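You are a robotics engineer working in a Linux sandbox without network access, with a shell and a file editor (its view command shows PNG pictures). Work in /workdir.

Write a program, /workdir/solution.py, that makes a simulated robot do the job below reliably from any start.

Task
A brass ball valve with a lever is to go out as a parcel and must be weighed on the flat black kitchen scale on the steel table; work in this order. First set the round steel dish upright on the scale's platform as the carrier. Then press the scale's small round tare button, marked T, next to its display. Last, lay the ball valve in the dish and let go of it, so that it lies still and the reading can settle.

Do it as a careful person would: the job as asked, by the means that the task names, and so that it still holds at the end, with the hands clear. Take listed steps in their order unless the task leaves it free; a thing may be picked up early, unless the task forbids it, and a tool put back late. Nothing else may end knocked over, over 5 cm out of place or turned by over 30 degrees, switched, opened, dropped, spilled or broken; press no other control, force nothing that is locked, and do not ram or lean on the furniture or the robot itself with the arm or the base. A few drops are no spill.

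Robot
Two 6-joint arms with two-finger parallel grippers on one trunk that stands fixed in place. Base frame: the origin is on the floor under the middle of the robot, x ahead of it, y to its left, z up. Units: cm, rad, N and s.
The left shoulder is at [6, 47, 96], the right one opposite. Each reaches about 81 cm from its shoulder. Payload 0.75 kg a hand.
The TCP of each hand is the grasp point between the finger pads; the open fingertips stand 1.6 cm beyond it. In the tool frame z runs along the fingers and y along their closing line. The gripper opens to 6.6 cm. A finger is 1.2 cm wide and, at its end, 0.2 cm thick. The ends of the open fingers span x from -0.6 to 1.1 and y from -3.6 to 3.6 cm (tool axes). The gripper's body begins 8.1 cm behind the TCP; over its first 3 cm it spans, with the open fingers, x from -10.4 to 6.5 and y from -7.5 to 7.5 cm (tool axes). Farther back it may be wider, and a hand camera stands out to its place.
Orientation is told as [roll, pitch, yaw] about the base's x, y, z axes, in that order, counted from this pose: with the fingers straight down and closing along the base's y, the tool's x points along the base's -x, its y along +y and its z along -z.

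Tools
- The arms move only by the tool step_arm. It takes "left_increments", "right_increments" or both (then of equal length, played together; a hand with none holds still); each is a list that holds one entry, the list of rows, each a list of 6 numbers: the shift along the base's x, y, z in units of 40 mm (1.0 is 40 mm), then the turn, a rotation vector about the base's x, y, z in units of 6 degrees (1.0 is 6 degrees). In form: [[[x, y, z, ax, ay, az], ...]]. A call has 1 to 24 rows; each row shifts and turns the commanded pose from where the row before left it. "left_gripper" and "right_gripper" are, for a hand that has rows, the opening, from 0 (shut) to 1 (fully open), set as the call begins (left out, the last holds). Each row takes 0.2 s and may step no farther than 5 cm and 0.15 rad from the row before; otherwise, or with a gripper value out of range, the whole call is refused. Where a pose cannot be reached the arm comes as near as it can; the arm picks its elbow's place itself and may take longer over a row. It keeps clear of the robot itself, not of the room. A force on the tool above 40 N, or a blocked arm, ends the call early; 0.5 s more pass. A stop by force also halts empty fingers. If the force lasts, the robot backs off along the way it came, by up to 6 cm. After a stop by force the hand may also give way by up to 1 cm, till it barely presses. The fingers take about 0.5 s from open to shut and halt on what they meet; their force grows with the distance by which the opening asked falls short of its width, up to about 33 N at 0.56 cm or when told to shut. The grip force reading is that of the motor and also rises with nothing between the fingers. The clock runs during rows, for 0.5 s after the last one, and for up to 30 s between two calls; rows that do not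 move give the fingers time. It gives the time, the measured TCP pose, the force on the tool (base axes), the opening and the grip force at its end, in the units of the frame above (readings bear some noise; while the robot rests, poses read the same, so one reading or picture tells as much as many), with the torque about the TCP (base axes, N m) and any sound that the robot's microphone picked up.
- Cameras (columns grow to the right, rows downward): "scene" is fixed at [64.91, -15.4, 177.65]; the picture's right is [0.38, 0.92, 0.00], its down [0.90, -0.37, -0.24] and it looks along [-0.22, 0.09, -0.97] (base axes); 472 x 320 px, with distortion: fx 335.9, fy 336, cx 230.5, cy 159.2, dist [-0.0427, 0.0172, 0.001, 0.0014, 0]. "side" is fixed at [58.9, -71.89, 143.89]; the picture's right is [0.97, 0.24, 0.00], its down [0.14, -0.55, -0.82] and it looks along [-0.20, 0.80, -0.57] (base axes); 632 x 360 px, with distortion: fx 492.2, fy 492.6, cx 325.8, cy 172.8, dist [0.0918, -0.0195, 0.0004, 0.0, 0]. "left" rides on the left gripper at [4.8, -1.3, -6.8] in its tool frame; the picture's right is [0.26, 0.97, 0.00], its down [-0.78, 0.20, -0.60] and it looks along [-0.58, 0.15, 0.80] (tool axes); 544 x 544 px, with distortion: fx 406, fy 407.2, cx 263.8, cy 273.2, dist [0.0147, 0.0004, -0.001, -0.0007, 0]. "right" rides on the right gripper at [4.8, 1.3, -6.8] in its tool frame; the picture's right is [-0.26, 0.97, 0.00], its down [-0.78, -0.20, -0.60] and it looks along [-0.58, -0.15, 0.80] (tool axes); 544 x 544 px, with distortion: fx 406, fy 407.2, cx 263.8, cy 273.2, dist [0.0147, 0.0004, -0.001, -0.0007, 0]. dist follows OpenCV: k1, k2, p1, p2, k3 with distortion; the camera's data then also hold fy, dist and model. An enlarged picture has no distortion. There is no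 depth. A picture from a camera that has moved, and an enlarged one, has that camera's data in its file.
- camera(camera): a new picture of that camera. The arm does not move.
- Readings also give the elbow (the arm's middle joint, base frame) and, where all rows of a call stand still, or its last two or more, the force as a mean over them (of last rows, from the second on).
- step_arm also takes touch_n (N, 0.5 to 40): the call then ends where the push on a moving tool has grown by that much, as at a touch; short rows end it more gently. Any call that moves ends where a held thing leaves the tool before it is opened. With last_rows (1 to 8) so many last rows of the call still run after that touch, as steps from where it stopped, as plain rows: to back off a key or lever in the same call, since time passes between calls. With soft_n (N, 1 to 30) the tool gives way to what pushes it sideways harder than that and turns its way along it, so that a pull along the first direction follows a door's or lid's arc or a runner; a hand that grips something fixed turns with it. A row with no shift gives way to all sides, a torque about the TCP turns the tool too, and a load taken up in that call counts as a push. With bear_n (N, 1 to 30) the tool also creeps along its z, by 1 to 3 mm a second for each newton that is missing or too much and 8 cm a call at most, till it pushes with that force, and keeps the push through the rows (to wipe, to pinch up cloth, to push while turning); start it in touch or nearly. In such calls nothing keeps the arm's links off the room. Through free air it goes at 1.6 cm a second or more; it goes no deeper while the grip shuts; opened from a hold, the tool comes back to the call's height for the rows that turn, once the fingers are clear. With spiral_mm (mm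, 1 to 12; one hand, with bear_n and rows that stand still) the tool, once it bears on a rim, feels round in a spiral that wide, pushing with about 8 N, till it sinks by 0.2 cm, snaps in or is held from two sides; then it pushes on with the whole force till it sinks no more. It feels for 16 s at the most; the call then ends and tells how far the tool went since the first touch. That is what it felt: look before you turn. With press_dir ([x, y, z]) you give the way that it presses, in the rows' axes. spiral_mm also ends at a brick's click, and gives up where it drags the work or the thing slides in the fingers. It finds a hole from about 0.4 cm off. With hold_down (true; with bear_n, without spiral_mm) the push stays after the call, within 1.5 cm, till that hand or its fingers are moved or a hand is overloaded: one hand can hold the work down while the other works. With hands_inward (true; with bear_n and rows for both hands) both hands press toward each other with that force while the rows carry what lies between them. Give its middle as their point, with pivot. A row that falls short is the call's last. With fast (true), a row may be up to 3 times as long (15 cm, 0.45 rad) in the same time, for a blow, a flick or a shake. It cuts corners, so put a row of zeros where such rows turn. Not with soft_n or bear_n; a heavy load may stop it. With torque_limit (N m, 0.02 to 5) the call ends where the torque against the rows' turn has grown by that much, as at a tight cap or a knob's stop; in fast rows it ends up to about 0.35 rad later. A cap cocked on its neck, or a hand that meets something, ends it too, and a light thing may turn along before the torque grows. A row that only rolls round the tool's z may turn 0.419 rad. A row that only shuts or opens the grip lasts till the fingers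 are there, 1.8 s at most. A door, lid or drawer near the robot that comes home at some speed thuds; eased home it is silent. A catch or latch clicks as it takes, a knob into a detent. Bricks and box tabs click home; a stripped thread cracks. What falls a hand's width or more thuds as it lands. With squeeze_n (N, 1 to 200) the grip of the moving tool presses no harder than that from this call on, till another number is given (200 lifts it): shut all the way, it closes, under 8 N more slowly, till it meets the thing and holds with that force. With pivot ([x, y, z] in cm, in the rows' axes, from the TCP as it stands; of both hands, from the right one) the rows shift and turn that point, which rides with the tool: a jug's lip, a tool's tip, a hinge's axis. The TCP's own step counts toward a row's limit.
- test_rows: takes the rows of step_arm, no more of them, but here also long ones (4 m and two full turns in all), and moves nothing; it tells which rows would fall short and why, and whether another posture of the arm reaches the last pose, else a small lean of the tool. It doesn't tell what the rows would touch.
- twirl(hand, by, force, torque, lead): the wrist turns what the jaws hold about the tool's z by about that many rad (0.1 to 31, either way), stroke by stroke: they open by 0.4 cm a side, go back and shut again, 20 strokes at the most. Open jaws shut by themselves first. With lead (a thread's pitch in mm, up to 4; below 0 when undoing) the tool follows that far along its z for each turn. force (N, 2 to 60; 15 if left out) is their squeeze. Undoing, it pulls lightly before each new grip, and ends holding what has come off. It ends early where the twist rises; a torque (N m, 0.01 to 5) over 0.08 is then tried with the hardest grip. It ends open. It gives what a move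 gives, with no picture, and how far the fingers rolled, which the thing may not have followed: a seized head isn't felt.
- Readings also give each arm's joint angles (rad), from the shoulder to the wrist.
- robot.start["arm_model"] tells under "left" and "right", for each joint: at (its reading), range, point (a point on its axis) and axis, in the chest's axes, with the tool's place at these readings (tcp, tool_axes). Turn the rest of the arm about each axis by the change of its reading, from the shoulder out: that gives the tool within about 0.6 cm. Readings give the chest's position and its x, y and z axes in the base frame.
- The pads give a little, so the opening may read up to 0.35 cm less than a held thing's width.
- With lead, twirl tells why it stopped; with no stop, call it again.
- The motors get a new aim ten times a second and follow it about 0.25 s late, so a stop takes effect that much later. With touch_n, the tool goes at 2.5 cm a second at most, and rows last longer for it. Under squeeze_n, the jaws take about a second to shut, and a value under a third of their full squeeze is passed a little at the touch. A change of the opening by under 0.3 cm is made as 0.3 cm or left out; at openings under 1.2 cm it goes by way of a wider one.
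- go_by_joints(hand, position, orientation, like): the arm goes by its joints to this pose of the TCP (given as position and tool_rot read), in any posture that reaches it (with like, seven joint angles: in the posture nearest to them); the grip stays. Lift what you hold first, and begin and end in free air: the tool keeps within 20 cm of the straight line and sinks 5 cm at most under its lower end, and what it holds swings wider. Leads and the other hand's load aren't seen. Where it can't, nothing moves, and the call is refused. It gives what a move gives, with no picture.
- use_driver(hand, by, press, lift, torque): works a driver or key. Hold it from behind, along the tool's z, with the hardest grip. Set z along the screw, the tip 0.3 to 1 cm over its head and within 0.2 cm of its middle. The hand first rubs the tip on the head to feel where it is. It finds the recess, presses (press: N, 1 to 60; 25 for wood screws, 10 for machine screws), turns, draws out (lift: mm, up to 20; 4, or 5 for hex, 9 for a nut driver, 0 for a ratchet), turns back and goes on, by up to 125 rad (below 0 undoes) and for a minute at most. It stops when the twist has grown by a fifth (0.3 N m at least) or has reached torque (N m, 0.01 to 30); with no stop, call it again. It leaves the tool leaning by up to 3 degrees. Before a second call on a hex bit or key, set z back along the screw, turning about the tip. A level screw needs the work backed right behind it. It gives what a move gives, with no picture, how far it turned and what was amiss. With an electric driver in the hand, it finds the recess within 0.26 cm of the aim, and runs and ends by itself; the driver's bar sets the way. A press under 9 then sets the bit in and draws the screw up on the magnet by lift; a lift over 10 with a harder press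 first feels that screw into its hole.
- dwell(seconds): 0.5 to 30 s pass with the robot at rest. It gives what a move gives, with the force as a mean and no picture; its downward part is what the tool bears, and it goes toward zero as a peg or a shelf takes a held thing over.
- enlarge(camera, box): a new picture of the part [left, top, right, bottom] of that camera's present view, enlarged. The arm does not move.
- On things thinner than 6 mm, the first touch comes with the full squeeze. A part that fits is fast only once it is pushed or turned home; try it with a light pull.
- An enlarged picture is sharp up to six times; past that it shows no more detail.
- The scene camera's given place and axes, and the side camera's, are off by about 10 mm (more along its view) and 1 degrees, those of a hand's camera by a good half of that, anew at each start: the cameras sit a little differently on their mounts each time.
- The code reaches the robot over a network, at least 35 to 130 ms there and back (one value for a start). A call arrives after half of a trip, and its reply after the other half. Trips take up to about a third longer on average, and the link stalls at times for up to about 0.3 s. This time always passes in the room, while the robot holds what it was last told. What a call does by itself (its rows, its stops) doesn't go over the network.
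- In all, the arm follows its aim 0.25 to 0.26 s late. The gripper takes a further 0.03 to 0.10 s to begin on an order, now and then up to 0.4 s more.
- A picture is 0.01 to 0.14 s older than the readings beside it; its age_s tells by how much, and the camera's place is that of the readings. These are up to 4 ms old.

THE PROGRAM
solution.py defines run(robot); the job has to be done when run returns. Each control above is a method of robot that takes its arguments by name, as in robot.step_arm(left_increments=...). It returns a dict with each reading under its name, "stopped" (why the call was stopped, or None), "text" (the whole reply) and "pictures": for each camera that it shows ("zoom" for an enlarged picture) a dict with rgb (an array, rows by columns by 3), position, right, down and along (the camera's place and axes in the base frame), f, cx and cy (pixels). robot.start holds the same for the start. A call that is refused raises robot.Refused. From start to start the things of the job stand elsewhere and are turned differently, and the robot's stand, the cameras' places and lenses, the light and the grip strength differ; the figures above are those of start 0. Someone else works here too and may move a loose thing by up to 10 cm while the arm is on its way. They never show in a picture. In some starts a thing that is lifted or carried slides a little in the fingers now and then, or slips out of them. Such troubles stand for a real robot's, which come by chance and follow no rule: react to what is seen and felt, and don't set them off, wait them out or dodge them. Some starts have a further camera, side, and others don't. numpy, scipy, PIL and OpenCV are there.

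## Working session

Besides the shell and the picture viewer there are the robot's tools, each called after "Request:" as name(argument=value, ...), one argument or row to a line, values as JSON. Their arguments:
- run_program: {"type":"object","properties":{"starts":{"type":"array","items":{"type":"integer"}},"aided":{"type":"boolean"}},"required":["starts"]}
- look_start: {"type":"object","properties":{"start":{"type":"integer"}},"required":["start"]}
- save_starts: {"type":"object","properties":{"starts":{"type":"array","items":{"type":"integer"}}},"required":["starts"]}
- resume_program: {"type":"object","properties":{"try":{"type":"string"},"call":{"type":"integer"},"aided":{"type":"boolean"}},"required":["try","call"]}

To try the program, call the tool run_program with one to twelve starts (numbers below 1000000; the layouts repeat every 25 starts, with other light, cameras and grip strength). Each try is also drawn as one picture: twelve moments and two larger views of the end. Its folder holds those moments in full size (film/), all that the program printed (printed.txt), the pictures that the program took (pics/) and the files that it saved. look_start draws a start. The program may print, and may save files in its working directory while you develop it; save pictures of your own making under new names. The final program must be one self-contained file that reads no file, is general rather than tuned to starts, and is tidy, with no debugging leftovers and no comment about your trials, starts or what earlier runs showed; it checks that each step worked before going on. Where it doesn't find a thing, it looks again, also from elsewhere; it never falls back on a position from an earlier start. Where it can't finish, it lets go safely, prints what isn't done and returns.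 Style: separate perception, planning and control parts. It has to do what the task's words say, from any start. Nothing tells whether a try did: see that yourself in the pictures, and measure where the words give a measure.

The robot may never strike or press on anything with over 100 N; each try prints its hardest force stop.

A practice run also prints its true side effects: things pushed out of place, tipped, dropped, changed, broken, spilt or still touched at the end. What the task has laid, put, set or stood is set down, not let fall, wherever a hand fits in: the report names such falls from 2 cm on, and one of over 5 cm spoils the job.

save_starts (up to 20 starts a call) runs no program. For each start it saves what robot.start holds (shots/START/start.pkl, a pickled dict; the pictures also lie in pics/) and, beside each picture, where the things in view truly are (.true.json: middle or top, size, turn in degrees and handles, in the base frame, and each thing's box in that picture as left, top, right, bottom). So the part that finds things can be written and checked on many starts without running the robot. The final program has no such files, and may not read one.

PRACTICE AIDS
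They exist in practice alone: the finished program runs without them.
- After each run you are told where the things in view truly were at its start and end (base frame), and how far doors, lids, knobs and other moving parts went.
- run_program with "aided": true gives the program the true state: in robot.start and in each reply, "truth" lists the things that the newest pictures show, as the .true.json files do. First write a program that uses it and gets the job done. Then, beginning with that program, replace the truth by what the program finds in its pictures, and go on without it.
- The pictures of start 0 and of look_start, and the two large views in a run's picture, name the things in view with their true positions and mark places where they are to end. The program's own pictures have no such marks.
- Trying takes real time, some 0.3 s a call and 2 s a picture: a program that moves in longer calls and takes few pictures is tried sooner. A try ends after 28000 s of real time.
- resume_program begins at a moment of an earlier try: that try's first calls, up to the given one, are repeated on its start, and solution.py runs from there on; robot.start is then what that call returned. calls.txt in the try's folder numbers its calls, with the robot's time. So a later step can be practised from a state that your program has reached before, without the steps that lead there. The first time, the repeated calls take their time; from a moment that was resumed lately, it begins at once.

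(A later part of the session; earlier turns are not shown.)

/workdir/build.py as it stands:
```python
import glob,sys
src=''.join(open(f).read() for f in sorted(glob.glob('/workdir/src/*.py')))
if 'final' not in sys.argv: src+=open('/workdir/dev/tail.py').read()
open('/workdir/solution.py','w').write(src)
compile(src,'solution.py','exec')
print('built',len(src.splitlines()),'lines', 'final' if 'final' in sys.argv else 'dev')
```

```bash
cd /workdir && wc -l src/* dev/tail.py build.py && cat src/a_common.py src/b_perception.py
```

```text
  139 src/a_common.py
  473 src/b_perception.py
  454 src/c_planning.py
  109 src/d_control.py
  354 src/e_job.py
   80 dev/tail.py
    6 build.py
 1615 total
"""Weigh the ball valve: dish on the scale, tare, valve in the dish.

The parts are perception (models fitted to pictures), planning (grips, places and routes within
reach and clear of things), control (moves that allow for the soft joints) and the job itself.
Lengths are in cm, angles in rad, and poses are 4 x 4 matrices in the base frame.
"""
import copy
import functools
import itertools
from dataclasses import dataclass, replace

import cv2
import numpy as np
from scipy.spatial.transform import Rotation

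DEG = np.pi / 180
HANDS = ("left", "right")

# Sizes of the things. The scale's x runs from its display to its far end, and its pose lies on
# its top. The dish's pose lies under its floor. The valve's pose lies on its bore, x toward the
# lever's grip and z along the stem.
TABLE_HEIGHT = 85.0
SCALE_HALF = (11.0, 8.5)
SCALE_HEIGHT = 1.8
PAN = (1.8, 0.0, 0.0)
DISPLAY = (-8.6, 0.0, 0.0)
DISPLAY_HALF = (1.2, 3.0)
BUTTON = (-8.6, -5.5, 0.3)
BUTTON_RADIUS = 0.85
DISH_RIM, DISH_HEIGHT = 7.4, 4.1
DISH_FLOOR, DISH_FLOOR_HEIGHT = 6.3, 1.25
VALVE_HALF, VALVE_RADIUS, VALVE_FLAT, VALVE_BORE_HEIGHT = 4.25, 1.7, 1.32, 1.75
BOTTLE_HALF, BOTTLE_HEIGHT = (3.9, 2.5), 22.5
FULL_OPENING = 6.6


class Setback(Exception):
    """A step did not work; the job looks again and tries anew."""


# ======================================================================================= Geometry

def shift(x, y, z):
    """Translations; the arguments broadcast."""
    offset = np.stack(np.broadcast_arrays(x, y, z), -1)
    pose = np.tile(np.eye(4), offset.shape[:-1] + (1, 1))
    pose[..., :3, 3] = offset
    return pose


def turn(axis, angle):
    """Rotations about the axis "x", "y" or "z"."""
    i, j = {"x": (1, 2), "y": (2, 0), "z": (0, 1)}[axis]
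    pose = np.tile(np.eye(4), np.shape(angle) + (1, 1))
    pose[..., i, i] = pose[..., j, j] = np.cos(angle)
    pose[..., j, i] = np.sin(angle)
    pose[..., i, j] = -np.sin(angle)
    return pose


def twisted(pose, rotvec, pivot=None):
    """The pose turned by a rotation vector about a pivot (its own origin if none is given)."""
    rotvec = np.asarray(rotvec, float)
    matrix = Rotation.from_rotvec(rotvec.reshape(-1, 3)).as_matrix()
    matrix = matrix.reshape(rotvec.shape[:-1] + (3, 3))
    axes = matrix @ pose[..., :3, :3]
    result = np.broadcast_to(pose, axes.shape[:-2] + (4, 4)).copy()
    result[..., :3, :3] = axes
    if pivot is not None:
        result[..., :3, 3] = pivot + matrix @ (origin(pose) - pivot)
    return result


def inverse(pose):
    result = np.array(pose)
    result[..., :3, :3] = np.swapaxes(pose[..., :3, :3], -1, -2)
    result[..., :3, 3] = -np.einsum("...ji,...j->...i", pose[..., :3, :3], origin(pose))
    return result


def apply(pose, points):
    """Points given in a pose's frame, expressed in the frame that the pose is given in."""
    points = np.asarray(points, float)
    offset = origin(pose) if points.ndim == 1 else origin(pose)[..., None, :]
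    return points @ np.swapaxes(pose[..., :3, :3], -1, -2) + offset


def origin(pose):
    return pose[..., :3, 3]


def heading(pose):
    return np.arctan2(pose[..., 1, 0], pose[..., 0, 0])


def rotation_between(first, second):
    """The rotation vectors that take the first axes to the second."""
    matrix = second[..., :3, :3] @ np.swapaxes(first[..., :3, :3], -1, -2)
    vectors = Rotation.from_matrix(matrix.reshape(-1, 3, 3)).as_rotvec()
    return vectors.reshape(matrix.shape[:-1])


def blend(first, second, share):
    """Poses on the straight way from the first to the second."""
    share = np.asarray(share, float)[..., None]
    result = twisted(first, share * rotation_between(first, second))
    result[..., :3, 3] += share * (origin(second) - origin(first))
    return result


def distance(first, second):
    """The level distance between two poses."""
    return np.linalg.norm((origin(first) - origin(second))[..., :2], axis=-1)


def level_frame(pose):
    return shift(*origin(pose)) @ turn("z", heading(pose))


def is_upright(pose):
    return pose[2, 2] > 0.8


def grid(*values):
    """Every combination of the values, one flat array for each."""
    return [axis.ravel() for axis in np.meshgrid(*values, indexing="ij")]


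def leaning(direction, lean, roll=0.0):
    """Tool axes with the fingers down, leaning toward a direction and rolled about themselves."""
    return turn("z", direction) @ turn("y", -np.asarray(lean)) @ turn("z", roll) @ turn("y", np.pi)


def finger_corners(opening, depths):
    """Corners of both fingers' sections at these depths behind their tips (tool frame)."""
    side, depth, front, outer = grid((-1, 1), depths, (0, 1), (0, 1))
    x = np.where(front, 0.968 + 0.207 * depth, -0.023 - 0.346 * depth)
    y = opening / 2 + np.where(outer, 0.203 + 0.417 * depth, 0.093 * depth)
    return np.stack([x, side * y, 1.567 - depth], -1).reshape(2, len(depths), 2, 2, 3)


# ===================================================================================== Perception
# A model is fitted with eight numbers: a turn of the camera about its pivot (3), and the thing's
# shift (3), turn about the vertical and roll about its own x. Each has a spread that tells how
# far it may be off; a spread of nought holds it fixed.

def spreads(camera=0.0, level=0.0, height=0.0, yaw=0.0, roll=0.0):
    return np.array([camera, camera, camera, level, level, height, yaw, roll])


def displaced(pose, change):
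    upright = turn("z", change[..., 6]) @ shift(*-origin(pose)) @ pose @ turn("x", change[..., 7])
    upright[..., :3, 3] = origin(pose) + change[..., 3:6]
    return upright


@dataclass
class Sighting:
    pose: np.ndarray
    camera_turn: np.ndarray
    score: float


class View:
    """A picture without distortion, and where its camera is."""

    def __init__(self, picture):
        self.focal = np.array([picture["f"], picture.get("fy", picture["f"])], float)
        self.centre = np.array([picture["cx"], picture["cy"]], float)
        lens = np.array([[self.focal[0], 0, self.centre[0]],
                         [0, self.focal[1], self.centre[1]], [0, 0, 1]])
        self.size = picture["rgb"].shape[1::-1]
        distortion = np.array(picture.get("dist", np.zeros(5)), float)
        maps = cv2.initUndistortRectifyMap(lens, distortion, None, lens, self.size, cv2.CV_32FC1)
        self.rgb = cv2.remap(np.asarray(picture["rgb"], np.float32), *maps, cv2.INTER_LINEAR,
                             borderMode=cv2.BORDER_REPLICATE)
        self.clear = np.pad(np.ones((self.size[1] - 6, self.size[0] - 6), np.uint8), 3)
        u, _, v = np.linalg.svd(np.array([picture[k] for k in ("right", "down", "along")]).T)
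        self.pose = shift(*picture["position"])
        self.pose[:3, :3] = u @ v
        self.pivot = origin(self.pose).copy()
        grey = cv2.GaussianBlur(self.rgb.mean(2), (0, 0), 0.8)
        self.slope = np.stack(np.gradient(grey)[::-1], -1)

    def relative(self, pose, change):
        """The thing's pose in the camera's frame, with both changed."""
        return inverse(twisted(self.pose, change[..., :3], self.pivot)) @ displaced(pose, change)

    def pinhole(self, points):
        return self.centre + self.focal * points[..., :2] / np.maximum(points[..., 2:], 0.3)

    def pixels(self, points):
        return self.pinhole(apply(inverse(self.pose), points))

    def on_level(self, pixels, height):
        """Where the rays through these pixels meet a level plane."""
        flat = (np.asarray(pixels) - self.centre) / self.focal
        rays = np.concatenate([flat, np.ones_like(flat[..., :1])], -1) @ self.pose[:3, :3].T
        eye = origin(self.pose)
        return eye + rays * (height - eye[2]) / np.minimum(rays[..., 2:], -0.02)

    def pixels_per_cm(self, point):
        return self.focal[0] / max(apply(inverse(self.pose), point)[2], 3.0)

    def lookup(self, image, pixels):
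        """The image's values at the nearest pixels."""
        column = np.clip(pixels[..., 0] + 0.5, 0, self.size[0] - 1).astype(int)
        row = np.clip(pixels[..., 1] + 0.5, 0, self.size[1] - 1).astype(int)
        return image[row, column]

    def shows(self, points):
        return self.lookup(self.clear, self.pixels(points)) > 0

    def cover(self, points):
        """Leave what lies behind the hull of these points out of all fits."""
        hull = cv2.convexHull(self.pixels(points).clip(-9e3, 9e3).astype(np.int32))
        cv2.fillConvexPoly(self.clear, hull, 0)
        cv2.polylines(self.clear, [hull], True, 0, 9)

    def tints(self):
        """Green over blue and red over green, as logarithms and without the colour cast."""
        log = np.log(cv2.GaussianBlur(self.rgb, (0, 0), 0.7) + 12)
        tints = np.stack([log[..., 1] - log[..., 2], log[..., 0] - log[..., 1]])
        neutral = (self.rgb.max(2) < 245) & (self.rgb.min(2) > 60) & (tints[0] < 0.4)
        if neutral.sum() > 100:
            tints -= np.median(tints[:, neutral], 1)[:, None, None]
        return tints


def solve(residuals, change, spread, steps):
    """A Gauss-Newton step on a batched residual function, with the spreads as a prior."""
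    free = np.flatnonzero(spread)
    probes = np.tile(change, (len(free) + 1, 1))
    probes[np.arange(1, len(probes)), free] += steps[free]
    values = residuals(probes)
    slopes = (values[1:] - values[0]) / steps[free, None]
    prior = spread[free] ** -2.0
    result = change.copy()
    result[free] -= np.linalg.solve(slopes @ slopes.T + np.diag(prior),
                                    slopes @ values[0] + prior * change[free])
    return result


class Outline:
    """Edges as points and tangents; a side of 1 is brighter on the right hand, 0 is unknown."""

    def __init__(self, *curves):
        self.points = np.concatenate([(c[1:] + c[:-1]) / 2 for c, _ in curves])
        tangents = np.concatenate([np.diff(c, axis=0) for c, _ in curves])
        self.tangents = tangents / np.linalg.norm(tangents, axis=1, keepdims=True)
        self.sides = np.concatenate([np.full(len(c) - 1, side) for c, side in curves])

    def project(self, view, relative, stride=1):
        """Pixels and unit normals of the points."""
        pixels = view.pinhole(apply(relative, self.points[::stride]))
        along = view.pinhole(apply(relative, (self.points + 0.02 * self.tangents)[::stride]))
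        along -= pixels
        along /= np.linalg.norm(along, axis=-1, keepdims=True) + 1e-9
        return pixels, along[..., ::-1] * (-1, 1)

    def edges(self, view, relative, span):
        """For each point the best edge within span pixels: where, its normal, seen, found."""
        pixels, normals = self.project(view, relative)
        offsets = np.arange(-span - 0.5, span + 0.6, 0.5)
        probes = (pixels[:, None] + offsets[:, None] * normals[:, None]).astype(np.float32)
        slope = cv2.remap(view.slope, probes[..., 0], probes[..., 1], cv2.INTER_LINEAR)
        across = (slope * normals[:, None]).sum(-1)
        strength = np.where(self.sides[:, None], across * self.sides[:, None], abs(across))
        strength *= abs(across) > 0.85 * np.linalg.norm(slope, axis=-1)
        before, middle, after = strength[:, :-2], strength[:, 1:-1], strength[:, 2:]
        peaks = middle * ((middle >= before) & (middle >= after) & (middle > 1.5))
        merit = np.sqrt(peaks) * np.exp(-0.5 * (offsets[1:-1] / span) ** 2)
        best = np.arange(len(pixels)), merit.argmax(1)
        bend = np.minimum(before[best] - 2 * middle[best] + after[best], -1e-6)
        offset = offsets[1 + best[1]] + (0.25 * (before[best] - after[best]) / bend).clip(-.3, .3)
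        seen = view.lookup(view.clear, pixels) > 0
        places = pixels + offset[:, None] * normals
        return places, normals, seen, seen & (merit[best] > 0)

    def refine(self, view, pose, change, spread, span, least=0.45):
        """Draw the outline onto the picture's edges; gives the change and how well it lies.

        The score suffers where less than the share least of the outline is in view.
        """
        while True:
            places, normals, seen, found = self.edges(view, view.relative(pose, change), span)
            if found.sum() < 12:
                return change, 0.0

            def misses(changes):
                pixels = view.pinhole(apply(view.relative(pose, changes), self.points[found]))
                return ((pixels - places[found]) * normals[found]).sum(-1)

            if span <= 1.5:
                close = np.exp(-0.5 * misses(change) ** 2).sum()
                return change, close / max(seen.sum(), least * len(seen))
            for _ in range(2):
                noise = np.hypot(0.3 * span, misses(change)) * np.sqrt(found.sum() / 40)
                change = solve(lambda c: misses(c) / noise, change, spread, np.full(8, 1e-4))
            span = max(1.5, 0.72 * span)

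    def promising(self, view, pose, changes, tolerance, count):
        """Those of the changes that best line the outline up with the picture's blurred edges."""
        slope = view.slope / np.sqrt((view.slope ** 2).sum(-1, keepdims=True) + 16)
        slope = slope * view.clear[..., None]
        x, y = slope[..., 0], slope[..., 1]
        field = cv2.GaussianBlur(np.dstack([x * x - y * y, 2 * x * y, x * x + y * y]),
                                 (0, 0), tolerance)
        field = field[..., :2] / (field[..., 2:] + 0.25 / tolerance)
        field = np.where(view.clear[..., None], field, 0)
        stride = max(1, len(self.points) // 56)
        merits, places = [], []
        for part in np.array_split(changes, len(changes) // 4000 + 1):
            pixels, normals = self.project(view, view.relative(pose, part), stride)
            x, y, here = normals[..., 0], normals[..., 1], view.lookup(field, pixels)
            seen = np.maximum(view.lookup(view.clear, pixels).mean(-1), 0.7)
            merits.append((here[..., 0] * (x * x - y * y) + here[..., 1] * 2 * x * y).mean(-1) / seen)
            places.append(pixels[:, ::12].astype(np.float32))
        merits, places = np.concatenate(merits), np.concatenate(places)
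        chosen = []
        for index in np.argsort(-merits)[:600]:
            if all(abs(places[index] - places[other]).max() > tolerance for other in chosen):
                chosen.append(index)
                if len(chosen) == count:
                    break
        return changes[chosen]

    def fit(self, view, pose, spread, samples=12000, tolerance=0.8):
        """The best fit near a pose; tolerance (cm) is how closely the search has to hit it."""
        span = float(np.clip(tolerance * view.pixels_per_cm(origin(pose)), 2.5, 16))
        changes = spread * np.random.default_rng(0).uniform(-2, 2, (samples, 8))
        seeds = self.promising(view, pose, changes, 0.7 * span, 14)
        fits = [self.refine(view, pose, seed, spread, 1.5 * span) for seed in (np.zeros(8), *seeds)]
        change, score = max(fits, key=lambda fit: fit[1] - 0.004 * (
            (fit[0] / np.maximum(spread, 1e-6)) ** 2).sum())
        return Sighting(displaced(pose, change), change[:3], score)


def circle(centre, radius, count):
    angle = np.linspace(0, 2 * np.pi, count + 1)
    return centre + radius * np.stack([np.cos(angle), np.sin(angle), 0 * angle], -1)


def line(first, second, count):
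    return np.linspace(first, second, count + 1)


def rounded_box(centre, half, radius, step):
    """The sides and corners of a level box, counter-clockwise, as separate curves."""
    signs = np.array([(1, 1, 0), (-1, 1, 0), (-1, -1, 0), (1, -1, 0)])
    hubs = centre + signs * (half[0] - radius, half[1] - radius, 0)
    arcs = [circle(hub, radius, 20)[5 * i:5 * i + 6] for i, hub in enumerate(hubs)]
    ends = [(arcs[i - 1][-1], arcs[i][0]) for i in range(4)]
    sides = [line(a, b, int(np.linalg.norm(a - b) / step)) for a, b in ends]
    return sides + (arcs if radius else [])


def scale_outline(eye=None):
    """The scale's top; given the eye (scale frame), without edges that show their flank."""
    rim = rounded_box(np.zeros(3), SCALE_HALF, 2.0, 0.45)
    if eye is not None:
        rim = [c for c in rim if np.cross(c[-1] - c[0], eye - c[0])[2] > -np.linalg.norm(c[-1] - c[0])]
    window = rounded_box(np.array(DISPLAY), DISPLAY_HALF, 0.0, 0.25)
    return Outline(*[(curve, 1) for curve in rim], *[(curve, -1) for curve in window])


def dish_outline(eye):
    """The dish's rim, and as much of its floor's edge as the eye (dish frame) sees over the rim."""
    floor = circle((0, 0, DISH_FLOOR_HEIGHT), DISH_FLOOR, 90)
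    over_rim = floor + (eye - floor) * (DISH_HEIGHT - DISH_FLOOR_HEIGHT) / (eye[2] - DISH_FLOOR_HEIGHT)
    seen = np.flatnonzero(np.linalg.norm(over_rim[:-1, :2], axis=1) < DISH_RIM - 0.3)
    return Outline((circle((0, 0, DISH_HEIGHT), DISH_RIM, 110), 0),
                   *[(floor[i:i + 2], 0) for i in seen])


def finger_outline(opening):
    """The edges of both fingers that the hand's camera sees against the room (tool frame)."""
    curves = []
    for side, corners in zip((1, -1), finger_corners(opening, (0.0, 0.3, 2.6, 4.0))):
        curves += [(line(corners[1, 1, 1], corners[2, 1, 1], 23), side),
                   (line(corners[0, 0, 0] + (0.15, 0, 0), corners[0, 1, 0] - (0.15, 0, 0), 12), side),
                   (line(corners[3, 0, 0], corners[1, 0, 0], 25), side)]
    return Outline(*curves)


def rings(*sections, sides=12):
    """Points round the x axis, for sections given as place and radius."""
    angle = np.arange(sides) * 2 * np.pi / sides
    return np.concatenate([np.stack([x + 0 * angle, radius * np.sin(angle), radius * np.cos(angle)], -1)
                           for x, radius in sections])


def slab(outline, low, high):
    """A level plate with this half outline, mirrored in y."""
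    return np.array([(x, side * y, z) for x, y in outline for side in (-1, 1) for z in (low, high)])


# The valve's convex parts (two nuts, body, stem, lever, grip), each with its tone in brass_tones.
VALVE_PARTS = (
    (rings((-VALVE_HALF, 1.38), (-4.1, 1.53), (-1.72, 1.53), sides=6), 1.0),
    (rings((1.72, 1.53), (4.1, 1.53), (VALVE_HALF, 1.38), sides=6), 1.0),
    (rings((-1.72, 1.15), (-0.6, VALVE_RADIUS), (0.6, VALVE_RADIUS), (1.72, 1.15)), 0.0),
    (rings((1.5, 0.75), (2.7, 0.75), (3.45, 0.5), sides=8)[:, ::-1], 0.0),
    (slab(((0.0, 0.7), (1.63, 0.7)), 2.7, 2.9), 0.0),
    (slab(((1.63, 0.81), (3.55, 0.81), (4.1, 0.57), (4.35, 0.2)), 2.95, 3.45), 1.6),
)


def ramp(values, low, high):
    return np.clip((values - low) / (high - low), 0, 1)


def brass_tones(view):
    """About 1 on brass, 1.6 on the lever's yellow grip and 0 elsewhere."""
    yellow, red = view.tints()
    yellow = yellow - 1.5 * np.maximum(red - 0.3, 0)
    return (ramp(yellow, 0.12, 0.28) + 0.6 * ramp(yellow, 0.44, 0.58)).astype(np.float32)


class ValvePatch:
    """The part of a picture round a guessed place, compared with renderings of the valve."""
    SIZE, PIXELS_PER_CM = 256, 14.0

    def __init__(self, view, tones, place):
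        self.view = view
        self.zoom = self.PIXELS_PER_CM / view.pixels_per_cm(place)
        self.corner = view.pixels(place) - self.SIZE / 2 / self.zoom
        warp = np.c_[self.zoom * np.eye(2), -self.zoom * self.corner]
        trust = view.clear * (1 - 0.7 * ramp(view.rgb.min(2), 200, 235) * (tones < 0.5))
        self.tones, self.trust = (
            cv2.pyrDown(cv2.warpAffine(image.astype(np.float32), warp, (self.SIZE, self.SIZE)))
            for image in (tones, trust))

    def render(self, relative):
        image = np.zeros((self.SIZE, self.SIZE), np.float32)
        parts = [(apply(relative, points), tone) for points, tone in VALVE_PARTS]
        for points, tone in sorted(parts, key=lambda part: -np.linalg.norm(part[0].mean(0))):
            pixels = ((self.view.pinhole(points) - self.corner) * self.zoom).clip(-2000, 2000)
            hull = cv2.convexHull((16 * pixels).astype(np.int32))
            cv2.fillConvexPoly(image, hull, tone, cv2.LINE_8, 4)
        return cv2.pyrDown(image)

    def likeness(self, pose, change):
        drawn = self.render(self.view.relative(pose, change))
        near = cv2.GaussianBlur(drawn, (0, 0), 9) > 0.01
        weight = self.trust * np.where(near, 1.0, 0.3)
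        shown = (drawn * (self.trust > 0.1)).sum() / (drawn.sum() + 1e-6)
        overlap = 2 * (weight * drawn * self.tones).sum()
        return min(1, shown / 0.5) * overlap / ((weight * (drawn ** 2 + self.tones ** 2)).sum() + 1e-6)

    def slide(self, pose):
        """The pose moved over the table to where it best covers the patch, and its merit."""
        drawn = cv2.pyrDown(self.render(self.view.relative(pose, np.zeros(8))))[12:-12, 12:-12]
        tones, trust = (cv2.pyrDown(image) for image in (self.tones * self.trust, self.trust))
        merit = (2 * cv2.matchTemplate(tones, drawn, cv2.TM_CCORR)
                 - cv2.matchTemplate(trust, drawn ** 2, cv2.TM_CCORR))
        _, best, _, where = cv2.minMaxLoc(merit)
        pixel = self.view.pixels(origin(pose)) + (np.array(where) - 12) * 4 / self.zoom
        return best, shift(*(self.view.on_level(pixel, pose[2, 3]) - origin(pose))) @ pose

    def refine(self, pose, spread):
        reach = self.view.focal[0] / self.view.pixels_per_cm(origin(pose))
        change = np.zeros(8)
        for blur in (3.0, 3.0, 2.0, 2.0, 1.4, 1.4, 1.0, 1.0, 1.0):
            def misses(changes):
                return np.array([cv2.GaussianBlur(self.trust * (self.render(relative) - self.tones),
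                                                  (0, 0), blur).ravel()
                                 for relative in self.view.relative(pose, changes)]) * blur / 4

            steps = 0.07 * blur * np.array([*[1 / reach] * 3, 1, 1, 1, 0.3, 0.4])
            change = solve(misses, change, spread, steps)
        return Sighting(displaced(pose, change), change[:3], self.likeness(pose, change))


def fit_valve(view, tones, place, spread):
    """The best fit of the valve near a place, standing on its foot or lying on a side."""
    patch = ValvePatch(view, tones, place)
    fits = []
    for roll, count, doubt in ((0.0, 3, 0.0), (105 * DEG, 1, 0.03), (-105 * DEG, 1, 0.03)):
        poses = shift(*place) @ turn("z", np.arange(0, 360, 15) * DEG) @ turn("x", roll)
        seeds = sorted(map(patch.slide, poses), key=lambda seed: -seed[0])[:count]
        free = spread + spreads(yaw=30 * DEG, roll=20 * DEG if roll else 0.0)
        for _, pose in seeds:
            fit = patch.refine(pose, free)
            fits.append(replace(fit, score=fit.score - doubt))
    return max(fits, key=lambda fit: fit.score)


def brass_places(view, tones, height):
    """Places on a level where brass shows, each fit for the valve's middle; likeliest first."""
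    count, _, stats, centres = cv2.connectedComponentsWithStats(
        ((tones > 0.6) & (view.clear > 0)).astype(np.uint8))
    places = view.on_level(centres[1:], height + 0.8)
    areas = np.array([stats[i + 1, cv2.CC_STAT_AREA] / view.pixels_per_cm(places[i]) ** 2
                      for i in range(count - 1)])
    groups = []
    free = (areas > 0.3) & (areas < 60) & (abs(places[:, 0] - 58) < 40) & (abs(places[:, 1]) < 65)
    while free.any() and len(groups) < 5:
        largest = np.flatnonzero(free)[areas[free].argmax()]
        apart = np.linalg.norm(centres[1:] - centres[1 + largest], axis=1)
        group = free & (apart < 8 * view.pixels_per_cm(places[largest]))
        middle = np.average(centres[1:][group], 0, np.sqrt(areas[group]))
        groups.append(view.on_level(middle, height + 0.8) - (0, 0, 0.8))
        free &= ~group
    return groups


def find_valve(view, height, spread):
    """The valve anywhere in the view, with its bore near this height, or None."""
    tones = brass_tones(view)
    fits = [fit_valve(view, tones, place, spread + spreads(level=3.0))
            for place in brass_places(view, tones, height)]
    return max((fit for fit in fits if fit.score > 0.7), key=lambda fit: fit.score, default=None)


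def follow_valve(view, last):
    """The valve's pose close to its last one, or None if it isn't there."""
    free = spreads(0.3 * DEG, 0.8, 0.4, 10 * DEG, 0.0 if is_upright(last) else 10 * DEG)
    fit = ValvePatch(view, brass_tones(view), origin(last)).refine(last, free)
    return fit if fit.score > 0.0 else None


def follow_dish(view, last):
    """The dish's pose close to its last one, or None if it isn't there."""
    outline = dish_outline(apply(inverse(last), origin(view.pose)))
    change, score = outline.refine(view, last, np.zeros(8), spreads(0.3 * DEG, 0.5, 0.3), 20.0, 0.15)
    return Sighting(displaced(last, change), change[:3], score) if score >= 0.0 else None


def find_dish(view, guess, spread):
    """The dish within twice the spread of a guess, or None."""
    outline = dish_outline(apply(inverse(guess), origin(view.pose)))
    rough = outline.fit(view, guess, spread, samples=int(8000 + 150 * spread[3] ** 2))
    outline = dish_outline(apply(inverse(rough.pose), origin(view.pose)))
    start = np.r_[rough.camera_turn, origin(rough.pose) - origin(guess), 0, 0]
    change, score = outline.refine(view, guess, start, spread, 3.0)
    return Sighting(displaced(guess, change), change[:3], score) if score > 0.55 else None


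def find_scale(view, guess, spread):
    """The scale within twice the spread of a guess, or None."""
    if spread[6] > 10 * DEG:
        rough = scale_outline().fit(view, guess, spread, int(20000 + 500 * spread[3] ** 2), 1.3)
        near = np.minimum(spread, spreads(np.inf, 1.0, np.inf, 3 * DEG))
        fits = [find_scale(view, rough.pose @ turn("z", angle), near) for angle in (0, np.pi)]
        return max(filter(None, fits), key=lambda fit: fit.score, default=None)
    fit = scale_outline(apply(inverse(guess), origin(view.pose))).fit(view, guess, spread)
    window = Outline(*[(c, -1) for c in rounded_box(np.array(DISPLAY), DISPLAY_HALF, 0.0, 0.25)])
    found = window.edges(view, view.relative(fit.pose, np.r_[fit.camera_turn, np.zeros(5)]), 2.0)[3]
    return fit if fit.score > 0.55 and found.mean() > 0.5 else None


def redness(view):
    yellow, red = view.tints()
    return ramp(red - np.maximum(yellow, 0), 0.35, 0.7)


def bottle_likeness(view, red, poses):
    """For each pose, how well the bottle's flanks and foot part what is red from what isn't."""
    eye = apply(inverse(poses), origin(view.pose))
    borders = [(side, z, 0.97) for side in (-90, 90) for z in (0.8, 2.0, 3.2, 12.5, 14.0)]
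    borders += [(side, 0.1, 0.9) for side in (-50, -25, 0, 25, 50)]
    side, z, width = np.array(borders).T
    angle = np.arctan2(eye[:, 1], eye[:, 0])[:, None] + side * DEG
    outward = np.stack([np.cos(angle), np.sin(angle), 0 * angle], -1)
    half = np.r_[BOTTLE_HALF, 0]
    edge = outward * half ** 2 * (width / np.linalg.norm(outward * half, axis=-1))[..., None]
    edge[..., 2] = z
    contrast, seen = 0.0, True
    for step, sign in ((-0.7, 0.5), (-0.3, 0.5), (0.3, -0.5), (0.8, -0.5)):
        pixels = view.pixels(apply(poses, edge + step * outward))
        contrast = contrast + sign * view.lookup(red, pixels)
        seen = seen & (view.lookup(view.clear, pixels) > 0)
    return (contrast * seen).sum(1) / np.maximum(seen.sum(1), 11)


def find_bottle(views, table):
    """The pose of the red bottle that suits all the views best, or None."""
    reds = [redness(view) for view in views]
    x, y = grid(np.arange(30, 95, 0.4), np.arange(-65, 55, 0.4))
    feet = np.stack([x, y, np.full(len(x), table)], -1)
    near = [view.lookup(cv2.dilate(red, np.ones((9, 9))), view.pixels(feet + (0, 0, 1))) > 0.5
            for view, red in zip(views, reds)]
    feet = feet[np.any(near, 0)]
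    if not len(feet):
        return None
    index, yaw = grid(np.arange(len(feet)), np.arange(0, 180, 20) * DEG)
    poses = shift(*feet[index].T) @ turn("z", yaw)
    scores = np.array([bottle_likeness(view, red, poses) for view, red in zip(views, reds)])
    best = scores.sum(0).argmax()
    return poses[best] if scores[:, best].max() > 0.4 else None


def read_display(view, scale):
    """Whether the display shows "0 g": True or False, or None where it can't be read."""
    down, right = grid(np.arange(1.05, -1.05, -0.025), np.arange(2.85, -2.85, -0.025))
    points = apply(scale, DISPLAY + np.stack([down, right, 0 * down], -1))
    if not view.shows(points).all():
        return None
    pixels = view.pixels(points).astype(np.float32).reshape(len(np.unique(down)), -1, 2)
    grey = cv2.remap(view.rgb.mean(2), pixels[..., 0], pixels[..., 1], cv2.INTER_LINEAR)
    grey = cv2.GaussianBlur(grey, (0, 0), 1.2)
    depth = cv2.morphologyEx(grey, cv2.MORPH_BLACKHAT, np.ones((19, 19)))
    ink = (depth > max(0.5 * np.percentile(depth, 98), 8)).astype(np.uint8)
    _, labels, stats, _ = cv2.connectedComponentsWithStats(ink)
    glyphs = sorted((left, i) for i, (left, _, _, _, area) in enumerate(stats) if i and area > 90)
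    if len(glyphs) < 2:
        return None
    first = labels == glyphs[0][1]
    rings_, nesting = cv2.findContours(first.astype(np.uint8), cv2.RETR_CCOMP, cv2.CHAIN_APPROX_NONE)
    holes = [cv2.boundingRect(c)[3] for c, link in zip(rings_, nesting[0]) if link[3] >= 0]
    return len(glyphs) == 2 and max(holes, default=0) > 0.55 * first.any(1).sum()
```

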